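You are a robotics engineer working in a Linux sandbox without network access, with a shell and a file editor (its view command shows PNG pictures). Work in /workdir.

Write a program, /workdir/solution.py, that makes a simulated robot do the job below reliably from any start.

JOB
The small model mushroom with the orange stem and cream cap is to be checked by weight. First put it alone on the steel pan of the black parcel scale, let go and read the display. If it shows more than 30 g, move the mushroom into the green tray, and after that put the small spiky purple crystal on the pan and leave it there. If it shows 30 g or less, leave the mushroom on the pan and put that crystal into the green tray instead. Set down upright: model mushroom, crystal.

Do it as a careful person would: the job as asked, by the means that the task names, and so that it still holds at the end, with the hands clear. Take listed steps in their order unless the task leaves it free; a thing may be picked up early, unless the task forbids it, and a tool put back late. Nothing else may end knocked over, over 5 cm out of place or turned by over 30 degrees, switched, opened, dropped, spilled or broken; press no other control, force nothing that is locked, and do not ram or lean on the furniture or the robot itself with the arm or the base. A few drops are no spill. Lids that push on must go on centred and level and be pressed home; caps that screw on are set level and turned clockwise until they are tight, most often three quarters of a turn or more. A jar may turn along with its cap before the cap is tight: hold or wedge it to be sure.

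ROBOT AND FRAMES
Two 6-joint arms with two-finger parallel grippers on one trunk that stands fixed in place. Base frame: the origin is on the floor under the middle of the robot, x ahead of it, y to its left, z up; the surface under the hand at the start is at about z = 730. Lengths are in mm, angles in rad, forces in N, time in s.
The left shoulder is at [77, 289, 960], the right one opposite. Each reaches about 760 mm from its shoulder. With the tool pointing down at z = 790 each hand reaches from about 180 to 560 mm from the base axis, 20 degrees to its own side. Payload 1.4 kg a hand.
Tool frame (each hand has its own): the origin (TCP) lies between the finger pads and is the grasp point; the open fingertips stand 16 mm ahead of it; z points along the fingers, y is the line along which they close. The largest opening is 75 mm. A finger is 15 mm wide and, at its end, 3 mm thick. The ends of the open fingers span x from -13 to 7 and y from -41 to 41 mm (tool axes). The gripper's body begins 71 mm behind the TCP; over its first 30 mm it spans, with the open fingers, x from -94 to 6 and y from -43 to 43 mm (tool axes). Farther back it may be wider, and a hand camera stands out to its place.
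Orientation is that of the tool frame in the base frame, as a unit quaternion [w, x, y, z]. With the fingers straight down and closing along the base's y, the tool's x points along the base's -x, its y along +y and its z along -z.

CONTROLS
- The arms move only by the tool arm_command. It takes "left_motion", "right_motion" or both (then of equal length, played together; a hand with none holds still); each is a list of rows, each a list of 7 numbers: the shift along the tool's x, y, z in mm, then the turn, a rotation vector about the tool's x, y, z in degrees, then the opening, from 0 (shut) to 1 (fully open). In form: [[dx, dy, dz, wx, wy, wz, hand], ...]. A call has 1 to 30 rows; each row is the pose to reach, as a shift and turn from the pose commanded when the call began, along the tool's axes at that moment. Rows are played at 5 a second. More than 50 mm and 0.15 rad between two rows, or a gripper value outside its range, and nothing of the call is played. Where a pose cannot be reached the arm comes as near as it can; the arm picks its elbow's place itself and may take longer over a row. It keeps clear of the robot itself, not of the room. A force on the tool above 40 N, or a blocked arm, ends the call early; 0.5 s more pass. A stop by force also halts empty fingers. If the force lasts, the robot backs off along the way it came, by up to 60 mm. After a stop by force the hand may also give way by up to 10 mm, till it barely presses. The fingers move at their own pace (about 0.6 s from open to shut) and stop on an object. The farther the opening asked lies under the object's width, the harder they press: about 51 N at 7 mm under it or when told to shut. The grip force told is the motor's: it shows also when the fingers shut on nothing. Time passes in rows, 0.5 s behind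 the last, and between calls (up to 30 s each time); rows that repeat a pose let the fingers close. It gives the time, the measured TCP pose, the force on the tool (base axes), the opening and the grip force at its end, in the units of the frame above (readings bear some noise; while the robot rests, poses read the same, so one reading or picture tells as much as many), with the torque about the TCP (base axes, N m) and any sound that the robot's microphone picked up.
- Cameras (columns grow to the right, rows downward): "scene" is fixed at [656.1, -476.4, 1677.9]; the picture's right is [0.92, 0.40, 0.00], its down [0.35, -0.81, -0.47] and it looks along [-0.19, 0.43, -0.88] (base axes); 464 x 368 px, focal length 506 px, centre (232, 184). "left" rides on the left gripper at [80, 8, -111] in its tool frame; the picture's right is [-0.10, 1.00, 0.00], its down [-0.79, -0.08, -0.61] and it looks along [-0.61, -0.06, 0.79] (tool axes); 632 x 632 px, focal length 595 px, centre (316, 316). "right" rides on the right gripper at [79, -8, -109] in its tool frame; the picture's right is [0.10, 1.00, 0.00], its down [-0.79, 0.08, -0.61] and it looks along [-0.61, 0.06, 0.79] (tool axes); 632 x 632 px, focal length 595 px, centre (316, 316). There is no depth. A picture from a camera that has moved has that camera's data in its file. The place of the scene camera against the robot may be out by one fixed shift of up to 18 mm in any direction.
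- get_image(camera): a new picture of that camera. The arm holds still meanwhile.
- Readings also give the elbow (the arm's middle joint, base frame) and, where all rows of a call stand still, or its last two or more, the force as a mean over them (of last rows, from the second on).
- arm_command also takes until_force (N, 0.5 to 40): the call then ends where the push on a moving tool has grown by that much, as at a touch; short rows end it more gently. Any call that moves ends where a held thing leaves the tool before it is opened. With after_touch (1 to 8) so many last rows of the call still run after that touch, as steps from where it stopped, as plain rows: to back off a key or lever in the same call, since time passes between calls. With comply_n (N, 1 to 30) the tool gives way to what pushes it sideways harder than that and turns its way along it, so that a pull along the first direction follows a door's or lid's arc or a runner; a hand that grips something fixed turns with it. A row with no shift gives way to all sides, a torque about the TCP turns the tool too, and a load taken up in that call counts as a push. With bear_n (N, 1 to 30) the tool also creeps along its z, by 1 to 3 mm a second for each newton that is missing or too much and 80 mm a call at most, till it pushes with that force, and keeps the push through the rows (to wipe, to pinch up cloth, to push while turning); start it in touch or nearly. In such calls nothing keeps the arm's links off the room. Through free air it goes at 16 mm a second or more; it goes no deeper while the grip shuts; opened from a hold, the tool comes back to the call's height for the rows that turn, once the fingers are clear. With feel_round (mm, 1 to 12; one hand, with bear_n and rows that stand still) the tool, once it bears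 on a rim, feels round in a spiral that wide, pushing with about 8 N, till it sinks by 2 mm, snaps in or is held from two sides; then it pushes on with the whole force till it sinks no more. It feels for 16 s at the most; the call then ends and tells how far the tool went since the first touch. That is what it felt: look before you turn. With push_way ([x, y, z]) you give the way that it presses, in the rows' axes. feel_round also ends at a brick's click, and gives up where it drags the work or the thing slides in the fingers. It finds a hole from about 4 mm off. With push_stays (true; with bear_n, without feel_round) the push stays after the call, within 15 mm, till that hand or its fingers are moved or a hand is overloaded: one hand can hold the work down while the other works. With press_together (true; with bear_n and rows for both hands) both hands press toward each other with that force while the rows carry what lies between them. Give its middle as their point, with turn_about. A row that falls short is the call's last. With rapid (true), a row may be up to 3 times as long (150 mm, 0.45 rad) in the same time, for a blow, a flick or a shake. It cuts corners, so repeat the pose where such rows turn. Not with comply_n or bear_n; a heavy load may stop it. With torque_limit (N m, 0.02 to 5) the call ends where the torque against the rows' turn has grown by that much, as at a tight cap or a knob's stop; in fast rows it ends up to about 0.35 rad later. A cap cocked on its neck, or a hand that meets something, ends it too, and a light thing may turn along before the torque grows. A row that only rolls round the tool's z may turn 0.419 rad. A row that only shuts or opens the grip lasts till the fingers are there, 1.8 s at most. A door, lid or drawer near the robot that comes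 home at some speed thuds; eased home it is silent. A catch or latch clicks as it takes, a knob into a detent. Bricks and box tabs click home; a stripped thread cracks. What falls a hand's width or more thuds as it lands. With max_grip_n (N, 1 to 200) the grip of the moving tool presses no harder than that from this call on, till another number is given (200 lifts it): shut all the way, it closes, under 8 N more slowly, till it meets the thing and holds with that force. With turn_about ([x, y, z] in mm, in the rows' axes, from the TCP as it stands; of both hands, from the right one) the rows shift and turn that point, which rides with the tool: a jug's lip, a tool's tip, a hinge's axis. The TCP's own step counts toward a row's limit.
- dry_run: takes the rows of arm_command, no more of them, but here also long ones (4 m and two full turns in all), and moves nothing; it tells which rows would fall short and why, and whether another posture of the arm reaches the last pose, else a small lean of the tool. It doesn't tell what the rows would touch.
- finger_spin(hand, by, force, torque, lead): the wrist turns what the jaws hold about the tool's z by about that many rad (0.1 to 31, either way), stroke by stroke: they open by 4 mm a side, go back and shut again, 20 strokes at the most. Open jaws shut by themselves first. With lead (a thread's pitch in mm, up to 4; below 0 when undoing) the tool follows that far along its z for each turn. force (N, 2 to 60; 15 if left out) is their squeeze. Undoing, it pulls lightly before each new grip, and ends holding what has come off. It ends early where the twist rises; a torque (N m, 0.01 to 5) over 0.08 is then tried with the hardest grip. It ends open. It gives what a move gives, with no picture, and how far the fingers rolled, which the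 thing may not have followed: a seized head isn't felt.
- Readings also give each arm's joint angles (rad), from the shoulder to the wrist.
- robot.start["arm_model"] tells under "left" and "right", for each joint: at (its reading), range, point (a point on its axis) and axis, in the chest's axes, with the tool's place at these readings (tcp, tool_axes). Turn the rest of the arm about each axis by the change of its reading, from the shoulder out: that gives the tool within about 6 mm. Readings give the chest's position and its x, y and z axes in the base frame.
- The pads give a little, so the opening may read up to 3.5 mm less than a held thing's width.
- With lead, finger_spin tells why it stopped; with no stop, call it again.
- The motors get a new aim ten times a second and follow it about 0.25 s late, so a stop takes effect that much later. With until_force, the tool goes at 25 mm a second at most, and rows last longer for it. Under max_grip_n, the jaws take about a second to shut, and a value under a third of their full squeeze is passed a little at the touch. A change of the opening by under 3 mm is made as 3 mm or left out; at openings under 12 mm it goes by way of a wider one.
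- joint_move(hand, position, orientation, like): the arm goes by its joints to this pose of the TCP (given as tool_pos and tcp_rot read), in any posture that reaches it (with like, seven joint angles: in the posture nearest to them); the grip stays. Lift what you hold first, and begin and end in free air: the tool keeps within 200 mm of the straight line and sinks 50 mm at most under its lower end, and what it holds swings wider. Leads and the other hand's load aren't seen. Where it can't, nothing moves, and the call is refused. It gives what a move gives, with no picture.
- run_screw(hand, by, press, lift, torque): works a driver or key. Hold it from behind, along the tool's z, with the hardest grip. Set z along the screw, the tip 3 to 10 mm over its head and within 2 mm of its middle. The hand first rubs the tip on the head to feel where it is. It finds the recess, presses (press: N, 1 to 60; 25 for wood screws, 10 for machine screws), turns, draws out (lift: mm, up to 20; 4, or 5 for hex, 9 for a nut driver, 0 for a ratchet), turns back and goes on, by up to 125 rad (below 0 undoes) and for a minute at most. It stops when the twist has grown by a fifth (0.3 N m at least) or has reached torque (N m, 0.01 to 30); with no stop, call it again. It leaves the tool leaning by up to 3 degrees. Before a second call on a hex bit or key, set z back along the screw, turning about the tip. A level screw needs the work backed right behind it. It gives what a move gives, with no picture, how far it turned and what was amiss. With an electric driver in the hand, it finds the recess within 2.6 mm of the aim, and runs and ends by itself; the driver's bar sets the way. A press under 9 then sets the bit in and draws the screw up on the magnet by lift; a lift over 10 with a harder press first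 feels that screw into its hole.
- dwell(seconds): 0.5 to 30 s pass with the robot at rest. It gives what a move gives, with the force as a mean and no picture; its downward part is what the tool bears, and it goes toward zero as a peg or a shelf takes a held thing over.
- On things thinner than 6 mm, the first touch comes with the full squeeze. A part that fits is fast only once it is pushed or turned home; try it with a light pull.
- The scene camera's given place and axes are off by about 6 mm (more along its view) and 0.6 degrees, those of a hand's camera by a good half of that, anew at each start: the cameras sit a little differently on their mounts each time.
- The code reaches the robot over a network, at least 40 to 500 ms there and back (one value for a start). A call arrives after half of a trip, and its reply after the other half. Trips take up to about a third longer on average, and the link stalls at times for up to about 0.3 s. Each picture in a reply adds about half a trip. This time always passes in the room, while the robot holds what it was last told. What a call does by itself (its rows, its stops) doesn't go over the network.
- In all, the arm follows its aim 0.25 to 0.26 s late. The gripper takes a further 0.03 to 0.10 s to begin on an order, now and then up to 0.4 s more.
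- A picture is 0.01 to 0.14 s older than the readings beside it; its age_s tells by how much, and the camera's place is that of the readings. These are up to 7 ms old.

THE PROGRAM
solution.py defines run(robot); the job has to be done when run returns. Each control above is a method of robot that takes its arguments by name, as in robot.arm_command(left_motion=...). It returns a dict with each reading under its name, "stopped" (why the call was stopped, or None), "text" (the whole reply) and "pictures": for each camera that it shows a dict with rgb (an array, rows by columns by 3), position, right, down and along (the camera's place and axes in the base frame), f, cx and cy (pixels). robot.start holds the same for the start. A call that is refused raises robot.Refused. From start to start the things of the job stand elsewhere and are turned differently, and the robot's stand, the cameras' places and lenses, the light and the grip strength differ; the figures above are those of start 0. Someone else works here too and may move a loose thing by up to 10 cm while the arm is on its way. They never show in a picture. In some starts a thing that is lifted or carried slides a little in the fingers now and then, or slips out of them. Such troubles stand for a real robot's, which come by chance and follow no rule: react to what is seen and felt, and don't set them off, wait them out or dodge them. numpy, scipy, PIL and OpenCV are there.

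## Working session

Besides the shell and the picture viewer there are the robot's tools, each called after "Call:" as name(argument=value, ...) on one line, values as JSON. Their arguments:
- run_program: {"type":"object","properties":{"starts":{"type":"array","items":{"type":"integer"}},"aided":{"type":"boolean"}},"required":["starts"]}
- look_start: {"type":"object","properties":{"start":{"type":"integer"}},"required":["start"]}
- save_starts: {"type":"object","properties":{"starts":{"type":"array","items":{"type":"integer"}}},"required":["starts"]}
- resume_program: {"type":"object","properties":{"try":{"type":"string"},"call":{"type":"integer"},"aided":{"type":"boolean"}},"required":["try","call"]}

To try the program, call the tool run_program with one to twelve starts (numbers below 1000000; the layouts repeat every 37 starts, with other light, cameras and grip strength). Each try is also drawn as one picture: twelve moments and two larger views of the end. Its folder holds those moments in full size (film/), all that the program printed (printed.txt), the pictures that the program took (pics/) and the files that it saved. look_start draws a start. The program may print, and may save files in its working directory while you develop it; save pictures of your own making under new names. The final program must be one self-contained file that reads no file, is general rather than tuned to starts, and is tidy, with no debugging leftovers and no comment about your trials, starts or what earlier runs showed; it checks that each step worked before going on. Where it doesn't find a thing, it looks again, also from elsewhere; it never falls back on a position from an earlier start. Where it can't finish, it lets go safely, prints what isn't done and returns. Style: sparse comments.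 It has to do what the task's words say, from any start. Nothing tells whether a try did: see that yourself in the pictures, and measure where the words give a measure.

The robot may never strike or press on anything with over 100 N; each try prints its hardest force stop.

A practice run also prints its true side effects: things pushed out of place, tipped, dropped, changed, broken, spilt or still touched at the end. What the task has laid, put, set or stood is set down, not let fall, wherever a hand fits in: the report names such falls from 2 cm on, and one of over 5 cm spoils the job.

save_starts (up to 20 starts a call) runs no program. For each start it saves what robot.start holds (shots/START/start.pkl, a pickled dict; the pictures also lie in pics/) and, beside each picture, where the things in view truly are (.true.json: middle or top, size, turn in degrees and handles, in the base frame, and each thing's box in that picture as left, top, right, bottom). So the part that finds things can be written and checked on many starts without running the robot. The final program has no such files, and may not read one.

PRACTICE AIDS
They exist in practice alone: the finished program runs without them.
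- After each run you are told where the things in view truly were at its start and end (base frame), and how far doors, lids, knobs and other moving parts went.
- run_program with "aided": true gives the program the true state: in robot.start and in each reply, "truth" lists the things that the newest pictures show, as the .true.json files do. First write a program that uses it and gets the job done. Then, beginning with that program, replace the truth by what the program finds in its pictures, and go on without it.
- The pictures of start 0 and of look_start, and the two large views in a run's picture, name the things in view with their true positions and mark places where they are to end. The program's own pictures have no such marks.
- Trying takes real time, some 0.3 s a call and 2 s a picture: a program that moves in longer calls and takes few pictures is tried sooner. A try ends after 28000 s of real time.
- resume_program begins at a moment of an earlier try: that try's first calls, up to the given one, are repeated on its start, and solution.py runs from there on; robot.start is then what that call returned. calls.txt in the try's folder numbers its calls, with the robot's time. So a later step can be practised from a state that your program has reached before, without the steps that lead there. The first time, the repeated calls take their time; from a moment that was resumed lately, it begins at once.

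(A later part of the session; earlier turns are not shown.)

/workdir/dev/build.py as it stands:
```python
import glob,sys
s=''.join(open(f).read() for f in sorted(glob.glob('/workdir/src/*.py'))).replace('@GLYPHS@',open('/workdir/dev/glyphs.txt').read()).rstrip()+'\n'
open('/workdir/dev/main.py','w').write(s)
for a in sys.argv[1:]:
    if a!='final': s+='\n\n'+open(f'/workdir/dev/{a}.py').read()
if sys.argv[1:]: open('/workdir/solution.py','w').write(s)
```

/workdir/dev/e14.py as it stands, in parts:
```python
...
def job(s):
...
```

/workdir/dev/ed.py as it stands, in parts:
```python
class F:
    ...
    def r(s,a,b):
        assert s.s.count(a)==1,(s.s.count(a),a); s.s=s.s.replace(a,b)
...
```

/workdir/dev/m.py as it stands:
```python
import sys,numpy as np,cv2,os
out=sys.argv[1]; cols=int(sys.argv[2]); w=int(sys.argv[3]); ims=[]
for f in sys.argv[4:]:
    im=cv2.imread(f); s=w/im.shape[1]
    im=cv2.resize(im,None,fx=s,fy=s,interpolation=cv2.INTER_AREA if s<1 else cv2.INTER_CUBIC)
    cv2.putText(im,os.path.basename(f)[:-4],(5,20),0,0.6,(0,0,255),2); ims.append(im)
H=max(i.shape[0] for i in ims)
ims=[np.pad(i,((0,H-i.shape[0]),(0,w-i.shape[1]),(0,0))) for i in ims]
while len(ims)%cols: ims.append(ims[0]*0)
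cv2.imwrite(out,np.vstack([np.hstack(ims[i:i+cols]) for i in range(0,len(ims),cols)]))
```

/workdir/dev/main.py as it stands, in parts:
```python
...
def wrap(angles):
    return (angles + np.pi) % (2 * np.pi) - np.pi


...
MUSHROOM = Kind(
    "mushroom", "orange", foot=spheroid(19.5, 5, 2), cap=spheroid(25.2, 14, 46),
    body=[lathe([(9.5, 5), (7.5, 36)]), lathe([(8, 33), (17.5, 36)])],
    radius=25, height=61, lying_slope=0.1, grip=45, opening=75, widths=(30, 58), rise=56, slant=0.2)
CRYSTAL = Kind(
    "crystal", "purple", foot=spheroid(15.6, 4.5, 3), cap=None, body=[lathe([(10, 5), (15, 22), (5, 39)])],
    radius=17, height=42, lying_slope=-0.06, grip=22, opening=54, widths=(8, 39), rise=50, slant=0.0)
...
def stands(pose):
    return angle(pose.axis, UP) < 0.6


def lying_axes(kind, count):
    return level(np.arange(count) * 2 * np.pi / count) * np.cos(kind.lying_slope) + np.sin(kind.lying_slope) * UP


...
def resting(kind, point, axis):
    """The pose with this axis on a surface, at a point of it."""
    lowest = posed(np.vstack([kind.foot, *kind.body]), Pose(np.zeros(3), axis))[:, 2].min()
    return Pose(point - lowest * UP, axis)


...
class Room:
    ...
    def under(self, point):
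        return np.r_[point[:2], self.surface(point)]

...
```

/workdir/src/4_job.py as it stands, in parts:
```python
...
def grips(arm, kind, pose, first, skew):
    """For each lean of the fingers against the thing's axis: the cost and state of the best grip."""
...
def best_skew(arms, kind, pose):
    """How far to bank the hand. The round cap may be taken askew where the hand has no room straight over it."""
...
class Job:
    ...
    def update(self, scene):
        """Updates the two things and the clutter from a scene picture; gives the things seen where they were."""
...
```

```bash
cd /workdir && P=runs/055_start1/pics; python3 dev/m.py view/a.png 3 500 $P/115_scene.png $P/117_right.png runs/055_start1/map.png; grep -n "cheapest\|measure crystal" runs/055_start1/log.txt | tail -6 | cut -c1-200
```

```text
200:208.2 #115 measure crystal (array([642.8, -48.7, 746.1]), array([ 22.3, -52.7])) exp [645.7 -70.2 730. ] true ([640.0, -81.0, 745.0], 95, -107.0)
202:208.2 #115 cheapest_move 2455.1 ('right', array([649.1, -66.8, 762.9, -67.1,  11.5, -38.4]), array([650.8,  62.4, 752.8,  44.1,   0. ,  55. ]))
203:208.2 #115 cheapest_move 361.0 ('left', array([649.5, -63.1, 754.2, -67.1,  11.5,  51.6]), array([371.5, -55.6, 749.1, -60. ,   0. ,  51.6]))
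212:220.2 #119 measure crystal (array([642.3, -49.2, 746.7]), array([ 22.5, -52.6])) exp [645.4 -70.5 730. ] true ([640.0, -81.0, 745.0], 95, -107.0)
214:220.2 #119 cheapest_move 2462.1 ('right', array([648.7, -67.3, 762.9, -66.9,  11.5, -38.4]), array([650.8,  62.4, 752.8,  44.1,   0. ,  55. ]))
215:220.2 #119 cheapest_move 355.1 ('left', array([649. , -63.6, 754.2, -66.9,  11.5,  51.6]), array([371.5, -55.6, 749.1, -60. ,   0. ,  51.6]))
```

View /workdir/view/a.png

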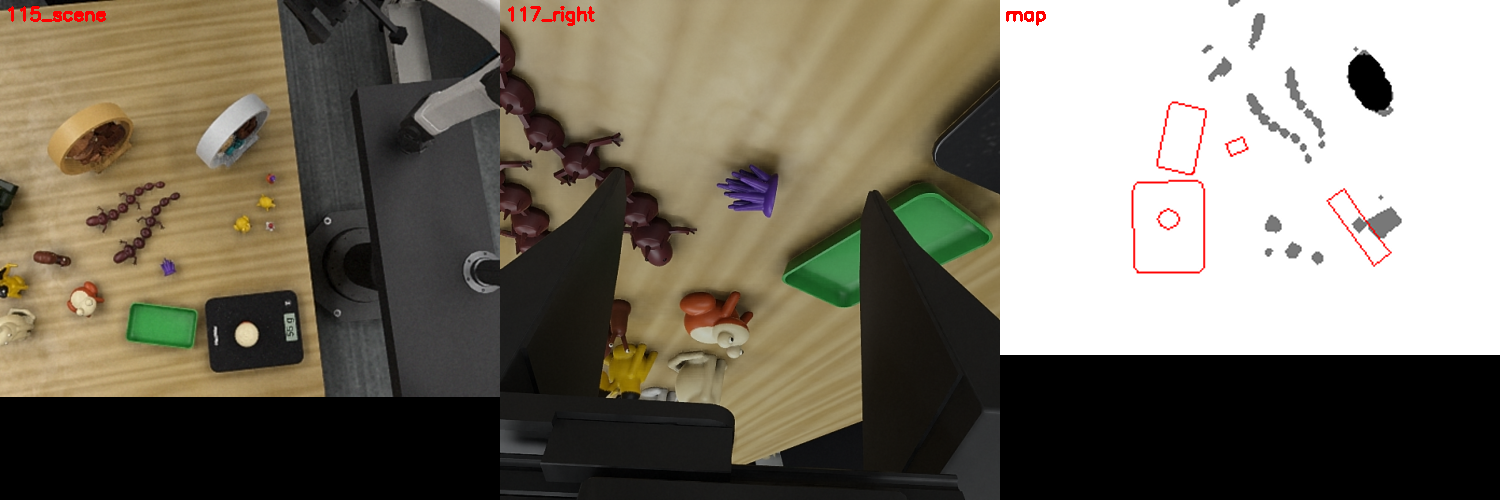

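```bash
cd /workdir && python3 - <<'EOF'
import sys
sys.path.insert(0,'dev')
from ed import F
with F('src/4_job.py') as f:
    f.r('''        ways = [(*way, *dodge) for way in ((heading, -slope), (wrap(heading + np.pi), slope)) for dodge in dodges]
''','''        ends = (wrap(heading - skew), -slope), (wrap(heading + np.pi + skew), slope)
        ways = [(*end, *dodge) for end in ends for dodge in dodges]
''')
    f.r('''((banks - skew) / 0.12) ** 2''','''((banks - skew * stands(pose)) / 0.12) ** 2''')
    f.r('''    """How far to bank the hand. The round cap may be taken askew where the hand has no room straight over it."""
    def cost(skew):
        return min(grips(arm, kind, pose, True, skew)[0].min() for arm in arms) + 20 * abs(skew)

    if kind is not MUSHROOM or not stands(pose) or cost(0) < 8:
        return 0
    return min((0, -0.25, 0.25, -0.5, 0.5), key=cost)
''','''    """How far askew to take the thing, where the fingers can't be brought to close square to its axis."""
    def cost(skew):
        return min(grips(arm, kind, pose, True, skew)[0].min() for arm in arms) + reluctance * abs(skew)

    reluctance = 20 if kind is MUSHROOM and stands(pose) else 50
    return 0 if cost(0) < 8 else min((0, -0.25, 0.25, -0.5, 0.5), key=cost)
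''')
    f.r('''    skew = best_skew(arms, kind, poses[0])
    options = [[grips(arm, kind, pose, i == 0, skew) for arm in arms] for i, pose in enumerate(poses)]
    costs = np.array([[cost for cost, _ in row] for row in options])
    pairs = costs[:, None] + costs[None, :]
''','''    def pairings(skew):
        options = [[grips(arm, kind, pose, i == 0, skew) for arm in arms] for i, pose in enumerate(poses)]
        costs = np.array([[cost for cost, _ in row] for row in options])
        return options, costs[:, None] + costs[None, :]

    first_skew = best_skew(arms, kind, poses[0])
    options, pairs = pairings(first_skew)
    if first_skew:
        pairs[1:] = pairings(0)[1][1:]
''')
EOF
python3 dev/build.py; cat > dev/e42.py <<'EOF'
import sys; sys.path.insert(0,'dev')
from e14 import *
from multiprocessing import Pool
K={'m':MUSHROOM,'c':CRYSTAL}[sys.argv[2]]
j=job(int(sys.argv[1])); r=j.room; r.poses.pop(MUSHROOM if K is CRYSTAL else CRYSTAL)
def one(p):
    out=[]
    for ax in lying_axes(K,12):
        pose=r.poses[K]=resting(K,r.under(np.array([*p,0.]))-K.height/2*ax*[1,1,0],ax)
        c={s:min(grips(a,K,pose,True,s)[0].min() for a in j.arms) for s in (0,)}
        if c[0]>60: c.update({s:min(grips(a,K,pose,True,s)[0].min() for a in j.arms) for s in (-.5,.5,-.8,.8)})
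        out.append([min(v for s,v in c.items() if abs(s)<=m)>60 for m in (0,.5,.8)])
    return '%3d%3d%3d'%tuple(np.sum(out,0))
X=range(720,379,-40); Y=range(240,-161,-50)
R=Pool(2).map(one,list(product(X,Y)))
print('    ',' |'.join('%9d'%y for y in Y))
for i,x in enumerate(X): print('%4d'%x,' |'.join(R[i*len(Y):(i+1)*len(Y)]))
EOF
time python3 dev/e42.py 1 c;  python3 dev/e42.py 1 m
```

```text
           240 |      190 |      140 |       90 |       40 |      -10 |      -60 |     -110 |     -160
 720   5  2  0 |  4  1  0 |  7  4  0 | 10  6  3 | 12 12  9 | 12 12 12 |  8  4  2 |  8  4  0 |  5  1  0
 680   2  0  0 |  4  0  0 |  4  0  0 |  4  0  0 |  3  0  0 |  5  1  1 |  6  2  0 |  4  0  0 |  4  0  0
 640   0  0  0 |  0  0  0 |  0  0  0 |  0  0  0 |  2  0  0 |  2  0  0 |  0  0  0 |  2  0  0 |  0  0  0
 600   0  0  0 |  0  0  0 |  0  0  0 |  0  0  0 |  0  0  0 |  0  0  0 |  0  0  0 |  0  0  0 |  0  0  0
 560   0  0  0 |  0  0  0 |  0  0  0 |  4  0  0 |  5  1  0 |  0  0  0 |  0  0  0 |  0  0  0 |  0  0  0
 520   0  0  0 |  0  0  0 |  0  0  0 |  0  0  0 |  0  0  0 |  0  0  0 |  0  0  0 |  0  0  0 |  0  0  0
 480   0  0  0 |  0  0  0 |  0  0  0 |  0  0  0 |  0  0  0 |  0  0  0 |  0  0  0 |  0  0  0 |  0  0  0
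 440   0  0  0 |  0  0  0 |  0  0  0 |  0  0  0 |  0  0  0 |  0  0  0 |  0  0  0 |  0  0  0 |  0  0  0
 400   0  0  0 |  0  0  0 |  0  0  0 |  0  0  0 |  0  0  0 |  0  0  0 |  0  0  0 |  0  0  0 |  0  0  0
           240 |      190 |      140 |       90 |       40 |      -10 |      -60 |     -110 |     -160
 720   5  1  0 |  4  0  0 |  6  2  0 |  8  4  1 |  9  9  7 | 10  9  8 |  7  4  0 |  6  4  0 |  5  0  0
 680   2  0  0 |  4  0  0 |  4  0  0 |  4  0  0 |  4  1  0 |  4  1  1 |  5  2  0 |  4  0  0 |  4  0  0
 640   0  0  0 |  0  0  0 |  0  0  0 |  0  0  0 |  1  0  0 |  2  0  0 |  0  0  0 |  2  0  0 |  0  0  0
 600   0  0  0 |  0  0  0 |  0  0  0 |  0  0  0 |  0  0  0 |  0  0  0 |  0  0  0 |  0  0  0 |  0  0  0
 560   0  0  0 |  0  0  0 |  0  0  0 |  0  0  0 |  0  0  0 |  0  0  0 |  0  0  0 |  0  0  0 |  0  0  0
 520   0  0  0 |  0  0  0 |  0  0  0 |  0  0  0 |  0  0  0 |  0  0  0 |  0  0  0 |  0  0  0 |  0  0  0
 480   0  0  0 |  0  0  0 |  0  0  0 |  0  0  0 |  0  0  0 |  0  0  0 |  0  0  0 |  0  0  0 |  0  0  0
 440   0  0  0 |  0  0  0 |  0  0  0 |  0  0  0 |  0  0  0 |  0  0  0 |  0  0  0 |  0  0  0 |  0  0  0
 400   0  0  0 |  0  0  0 |  0  0  0 |  0  0  0 |  0  0  0 |  0  0  0 |  0  0  0 |  0  0  0 |  0  0  0
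real	0m26.097s
user	0m50.115s
sys	0m0.159s
```

```bash
cd /workdir && python3 - <<'EOF'
import sys
sys.path.insert(0,'dev')
from ed import F
with F('src/4_job.py') as f:
    f.r('''    reluctance = 20 if kind is MUSHROOM and stands(pose) else 50
    return 0 if cost(0) < 8 else min((0, -0.25, 0.25, -0.5, 0.5), key=cost)
''','''    reluctance, steps = (20, 2) if kind is MUSHROOM and stands(pose) else (50, 3)
    return 0 if cost(0) < 8 else min(0.25 * np.arange(-steps, steps + 1), key=cost)
''')
EOF
python3 dev/build.py dbg light resume; tail -22 solution.py | cut -c1-100
```

```text
    room = _S['job'].room
    if room.layers:
        im = np.full(room.GRID.shape, 255, np.uint8)
        for (d, top), c in zip(room.layers, (120, 0)): im[d == 0] = c
        for sh in room.things(0) + [room.scale.to_room(SCALE_SHAPE), room.tray.to_room(TRAY_SHAPE)] 
            p = ((sh - room.GRID[0, 0])[:, 1::-1] / 4); cv2.polylines(im, [np.int32(p[hull(p)])], Tr
        cv2.imwrite('map.png', im[::-1, ::-1])
    log('cpu', time.process_time() - t0); _F.close()


LIMIT_G = 100


_M = {'left': {'at': [0.73199, 0.23213, 0.0, 1.4282, 1.48405, 1.57778, 0.73112], 'range': [[-2.58309

_run2 = run
def run(robot):
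    st = dict(robot.dwell(seconds=0.5)); st['arm_model'] = _M
    st['pictures'] = {c: robot.get_image(camera=c)['pictures'][c] for c in ('left', 'right')}
    class R:
        start = st; Refused = robot.Refused; arm_command = staticmethod(robot.arm_command); get_imag
    _run2(R)
```

Call:
resume_program(try="055_start1", call=90, aided=true)

```text
start 1: the program ran to its end; ended at 211 s after 47 calls; force stops 0; side effects: crystal tipped; model crystal was let fall 4 cm into its place; picture: runs/056_start1/film.png
truly, at the start (base frame, mm): model mushroom middle [552.0, -199.0, 761.0], turned 63.0 degrees; parcel scale pan top [468.0, 90.0, 748.0], turned -90.0 degrees; finished parts tray middle [663.0, 55.0, 740.0], turned -13.0 degrees; model crystal middle [552.0, -130.0, 751.0], turned 59.0 degrees; parcel scale tare button middle [364.0, 35.0, 749.0], slid to -0.0 (shut 0.0, open 2.0); parcel scale middle [450.0, 90.0, 739.0], turned -90.0 degrees; ring diorama middle [450.0, -365.0, 829.0], turned -142.0 degrees; model cat middle [369.0, -268.0, 750.0], turned -126.0 degrees; model penguin middle [385.0, -150.0, 747.0], turned -144.0 degrees; model frog middle [450.0, -160.0, 745.0], turned -142.0 degrees; model turtle middle [386.0, -208.0, 738.0], turned -121.0 degrees
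truly, at the end (base frame, mm): model mushroom middle [466.0, 88.0, 779.0], turned 169.0 degrees; parcel scale pan top [468.0, 90.0, 748.0], turned -90.0 degrees; finished parts tray middle [663.0, 55.0, 740.0], turned -13.0 degrees; model crystal middle [640.0, -81.0, 745.0], turned -107.0 degrees; ring diorama middle [450.0, -365.0, 829.0], turned -142.0 degrees; model cat middle [369.0, -268.0, 750.0], turned -126.0 degrees; model turtle middle [386.0, -208.0, 738.0], turned -121.0 degrees
truly, parts that move: parcel scale tare button slides from 0 (shut) to 2 (open) mm: -0 at the start, -0 to -0 on the way, -0 at the end; first jointed lizard sixth link turns from -30 (shut) to 30 (open) degrees: -14 at the start, -14 to -14 on the way, -14 at the end; first jointed lizard fifth link turns from -30 (shut) to 30 (open) degrees: -22 at the start, -22 to -22 on the way, -22 at the end; first jointed lizard fourth link turns from -30 (shut) to 30 (open) degrees: -16 at the start, -16 to -16 on the way, -16 at the end; first jointed lizard third link turns from -30 (shut) to 30 (open) degrees: 8 at the start, 8 to 8 on the way, 8 at the end; first jointed lizard second link turns from -30 (shut) to 30 (open) degrees: 18 at the start, 18 to 18 on the way, 18 at the end; second jointed lizard sixth link turns from -30 (shut) to 30 (open) degrees: -14 at the start, -14 to -14 on the way, -14 at the end; first jointed lizard first link turns from -30 (shut) to 30 (open) degrees: 14 at the start, 14 to 14 on the way, 14 at the end
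The display shows 55 g.
Stopped: name 'costs' is not defined. Not done: standing the crystal on the tray; the last check.
```

```bash
cd /workdir && python3 - <<'EOF'
import sys
sys.path.insert(0,'dev')
from ed import F
with F('src/4_job.py') as f:
    f.r('''pairs[0, step].argmin(), costs.shape[1:])''','''pairs[0, step].argmin(), pairs.shape[2:])''')
EOF
cat > dev/names.py <<'EOF'
import sys,dis,builtins,types,re; sys.path.insert(0,'dev')
import main
src=open('dev/main.py').read()
def walk(c):
    for i in dis.get_instructions(c):
        if i.opname=='LOAD_GLOBAL' and not hasattr(main,i.argval) and not hasattr(builtins,i.argval): print('UNDEFINED',c.co_name,i.argval)
    for k in c.co_consts:
        if isinstance(k,types.CodeType): walk(k)
walk(compile(src,'m','exec'))
for n in set(re.findall(r'def (\w+)',src))|{n for n in vars(main) if not n.startswith('__')}|set(re.findall(r'self\.(\w+)',src)):
    if len(re.findall(r'\b'+n+r'\b',src))<2: print('USED ONCE',n)
print('long lines',sum(len(l)>120 for l in src.splitlines()))
EOF
python3 dev/build.py; python3 dev/names.py; python3 dev/build.py dbg light resume
```

```text
USED ONCE run
long lines 0
```

Call:
resume_program(try="055_start1", call=90, aided=true)

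```text
start 1: the program ran to its end; ended at 401 s after 156 calls; force stops 0; side effects: none; picture: runs/057_start1/film.png
truly, at the start (base frame, mm): model mushroom middle [552.0, -199.0, 761.0], turned 63.0 degrees; parcel scale pan top [468.0, 90.0, 748.0], turned -90.0 degrees; finished parts tray middle [663.0, 55.0, 740.0], turned -13.0 degrees; model crystal middle [552.0, -130.0, 751.0], turned 59.0 degrees; parcel scale tare button middle [364.0, 35.0, 749.0], slid to -0.0 (shut 0.0, open 2.0); parcel scale middle [450.0, 90.0, 739.0], turned -90.0 degrees; ring diorama middle [450.0, -365.0, 829.0], turned -142.0 degrees; model cat middle [369.0, -268.0, 750.0], turned -126.0 degrees; model penguin middle [385.0, -150.0, 747.0], turned -144.0 degrees; model frog middle [450.0, -160.0, 745.0], turned -142.0 degrees; model turtle middle [386.0, -208.0, 738.0], turned -121.0 degrees
truly, at the end (base frame, mm): model mushroom middle [466.0, 88.0, 779.0], turned 169.0 degrees; finished parts tray middle [663.0, 55.0, 740.0], turned -13.0 degrees; model crystal middle [629.0, 55.0, 755.0], turned -130.0 degrees; ring diorama middle [450.0, -365.0, 829.0], turned -142.0 degrees; model cat middle [369.0, -268.0, 750.0], turned -126.0 degrees; model turtle middle [386.0, -208.0, 738.0], turned -121.0 degrees
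truly, parts that move: parcel scale tare button slides from 0 (shut) to 2 (open) mm: -0 at the start, -0 to -0 on the way, -0 at the end; first jointed lizard sixth link turns from -30 (shut) to 30 (open) degrees: -14 at the start, -14 to -14 on the way, -14 at the end; first jointed lizard fifth link turns from -30 (shut) to 30 (open) degrees: -22 at the start, -22 to -22 on the way, -22 at the end; first jointed lizard fourth link turns from -30 (shut) to 30 (open) degrees: -16 at the start, -16 to -16 on the way, -16 at the end; first jointed lizard third link turns from -30 (shut) to 30 (open) degrees: 8 at the start, 8 to 8 on the way, 8 at the end; first jointed lizard second link turns from -30 (shut) to 30 (open) degrees: 18 at the start, 18 to 18 on the way, 18 at the end; first jointed lizard first link turns from -30 (shut) to 30 (open) degrees: 14 at the start, 14 to 14 on the way, 14 at the end; second jointed lizard sixth link turns from -30 (shut) to 30 (open) degrees: -14 at the start, -14 to -14 on the way, -14 at the end
The display shows 55 g.
Trying again: the fingers did not close on the crystal.
Trying again: the fingers did not get round the crystal.
Trying again: the crystal is not where it was set down.
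Done.
```

```bash
cd /workdir && grep -n "read_face" -A300 runs/057_start1/log.txt | grep "MOVED\|TROUBLE\|measure\|cheapest\|check_hold\|grip \|place ok" | cut -c1-200 | head -60
```

```text
75-208.5 #44 cheapest_move 10.8 ('right', array([639.7, -72.5, 749.3,   8.8,   0. ,  50. ]), array([650.6,  62.7, 753.3,  31.5,   0. ,  50. ]))
78-214.7 #46 measure crystal (array([626.4, -70.4, 757.2]), array([57.2,  0.6])) exp [645.8 -71.6 730. ] true ([640.0, -81.0, 745.0], 95, -107.0)
79-214.7 #46 pick TROUBLE 
80-216.9 #47 grip 75.0 75.0 [581.  -82.3 802.4]
81-216.9 #47 cheapest_move 7239.7 ('right', array([645. , -71.4, 773.6,   0.6,  11.5, -33.4]), array([666.4,  59. , 752.3,  43.2,   0. ,  60. ]))
82-216.9 #47 cheapest_move 34.9 ('right', array([641.8, -70.3, 754.8,   0.6,   0. ,  36.6]), array([371.2, -64.9, 750.8,  60. ,   0. ,  36.6]))
85-222.3 #49 measure crystal (array([633.9, -70. , 752.6]), array([57.1, -3. ])) exp [626.4 -70.4 757.2] true ([640.0, -81.0, 745.0], 95, -107.0)
87-224.7 #51 measure crystal (array([636. , -70.4, 750.2]), array([57. , -4.9])) exp [633.9 -70.  752.6] true ([640.0, -81.0, 745.0], 95, -107.0)
95-236.5 #60 grip 0 43.2 [651.7 -70.1 749.6]
96-238.1 #61 grip 54 54.1 [651.9 -72.1 749.5]
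97-238.1 #61 pick TROUBLE the fingers did not close on the crystal
99-242.1 #63 grip 75.0 75.0 [611.8 -72.1 794.1]
108-251.6 #67 measure crystal (array([642.1, -52. , 746.3]), array([ 18. , -54.3])) exp [645.2 -73.4 730. ] true ([639.0, -84.0, 745.0], 95, -110.0)
110-251.6 #67 cheapest_move 1466.2 ('right', array([648.7, -78.6, 753.5,  79.6, -11.5,  58.4]), array([631.5,  66.9, 761.2, 133. , -28.6, -35. ]))
111-251.6 #67 cheapest_move 31.7 ('right', array([648. , -79.5, 756.1,  79.6, -11.5,  33.4]), array([ 367.8, -544.3,  751.1,   31.4,    0. ,   33.4]))
114-262.3 #69 measure crystal (array([643.3, -50.6, 749.5]), array([ 17.2, -54.5])) exp [642.1 -52.  746.3] true ([639.0, -84.0, 745.0], 95, -110.0)
116-264.3 #71 measure crystal (array([642.6, -48.1, 749.3]), array([ 17.3, -54.5])) exp [643.3 -50.6 749.5] true ([639.0, -84.0, 745.0], 95, -110.0)
124-276.1 #80 grip 0 27.5 [651.2 -73.9 766.5]
127-278.5 #83 check_hold grip in tool [13.3 -6.3  5.7] axis [ 11.5 -55.8] foot [655.2 -61.1 784.3] true ([647.0, -85.0, 775.0], 96, -125.0)
131-289.0 #86 check_hold grip in tool [14.  -6.3  4.4] axis [-31.8 -47.6] foot [ 377.9 -519.   772.6] true ([357.0, -532.0, 765.0], 99, -92.0)
133-290.7 #88 check_hold grip in tool [13.7 -6.8  3.3] axis [-30.  -48.7] foot [ 379.4 -520.3  772.1] true ([359.0, -532.0, 764.0], 100, -94.0)
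135-292.7 #89 check_hold grip in tool [13.7 -6.8  3.3] axis [-29.3 -49.2] foot [ 380.4 -520.3  771.6] true ([361.0, -532.0, 763.0], 104, -100.0)
137-294.4 #91 check_hold grip in tool [13.7 -6.8  3.3] axis [-29.  -49.4] foot [ 380.7 -519.   757.6] true ([360.0, -532.0, 749.0], 104, -100.0)
143-301.1 #97 grip 36.4 36.4 [ 370.5 -525.8  764.4]
144-302.6 #98 grip 54 54.4 [ 370.4 -526.   764.5]
146-304.7 #99 place ok
147-304.7 #100 measure crystal (array([ 379.8, -509.5,  755.9]), array([-27.8, -50. ])) exp [ 380.1 -518.2  755.1] true ([358.0, -527.0, 745.0], 95, -168.0)
148-304.7 #100 cheapest_move 13.4 ('right', array([ 370.3, -526.7,  760.9, -119.1,    0. ,  -43.4]), array([636.8,  64.7, 753.3,  44.9,   0. ,  50. ]))
151-311.5 #102 measure crystal (array([ 388.2, -504.3,  746.6]), array([-38.9, -41.9])) exp [ 379.8 -509.5  755.9] true ([358.0, -527.0, 745.0], 95, -168.0)
153-313.8 #104 measure crystal (array([ 388.1, -505.1,  745.7]), array([-38.8, -42. ])) exp [ 388.2 -504.3  746.6] true ([358.0, -527.0, 745.0], 95, -168.0)
157-319.7 #107 pick TROUBLE the fingers did not get round the crystal
159-322.9 #109 grip 75.0 75.0 [ 364.  -529.8  807.8]
168-330.2 #113 measure crystal (array([ 385.2, -505.7,  746.7]), array([-39.2, -41.6])) exp [ 376.1 -517.4  730. ] true ([358.0, -527.0, 745.0], 95, -168.0)
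170-330.2 #113 cheapest_move 17.4 ('right', array([ 371.8, -520. ,  759.3, -133.3,    0. ,  -43.4]), array([636.8,  64.7, 753.3,  44.9,   0. ,  50. ]))
171-330.2 #113 cheapest_move 17.4 ('right', array([ 371.8, -520. ,  759.3, -133.3,    0. ,  -43.4]), array([636.8,  64.7, 753.3,  44.9,   0. ,  50. ]))
174-338.6 #115 measure crystal (array([ 387.6, -505.3,  746.2]), array([-38.7, -42.1])) exp [ 385.2 -505.7  746.3] true ([358.0, -527.0, 745.0], 95, -168.0)
178-342.2 #119 measure crystal (array([ 388.1, -505. ,  745.6]), array([-39.2, -41.6])) exp [ 387.6 -505.3  746.2] true ([358.0, -527.0, 745.0], 95, -168.0)
183-352.2 #125 grip 0 29.2 [ 375.9 -521.   758.8]
185-353.7 #127 check_hold grip in tool [-11.6   1.   11.7] axis [-36.2 -43.6] foot [ 390.7 -505.4  771.9] true ([361.0, -529.0, 771.0], 96, -166.0)
189-367.0 #130 check_hold grip in tool [-11.8   1.4  12.3] axis [2.4 3.7] foot [635.5  67.3 774. ] true ([624.0, 55.0, 793.0], 1, -129.0)
192-369.9 #133 check_hold grip in tool [-17.3   2.5  20.9] axis [-2.8 -0.2] foot [644.1  75.3 741. ] true ([626.0, 55.0, 765.0], 1, -129.0)
202-381.5 #143 grip 37.9 37.9 [628.4  56.  753. ]
203-383.1 #144 grip 45 44.9 [628.5  55.8 752.9]
205-385.6 #145 place ok
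206-385.6 #146 measure crystal None exp [647.2  76.5 731.5] true ([629.0, 55.0, 755.0], 0, -130.0)
215-395.6 #150 measure crystal (array([636.7,  63.3, 740.2]), array([0., 0.])) exp [633.8  58.8 734. ] true ([629.0, 55.0, 755.0], 0, -130.0)
```

```bash
cd /workdir && python3 dev/build.py && python3 dev/names.py && python3 dev/build.py final && cp solution.py dev/final_058.py && rm -rf dev/src_v8 && cp -r src dev/src_v8; diff solution.py dev/main.py | wc -l
```

```text
USED ONCE run
long lines 0
0
```

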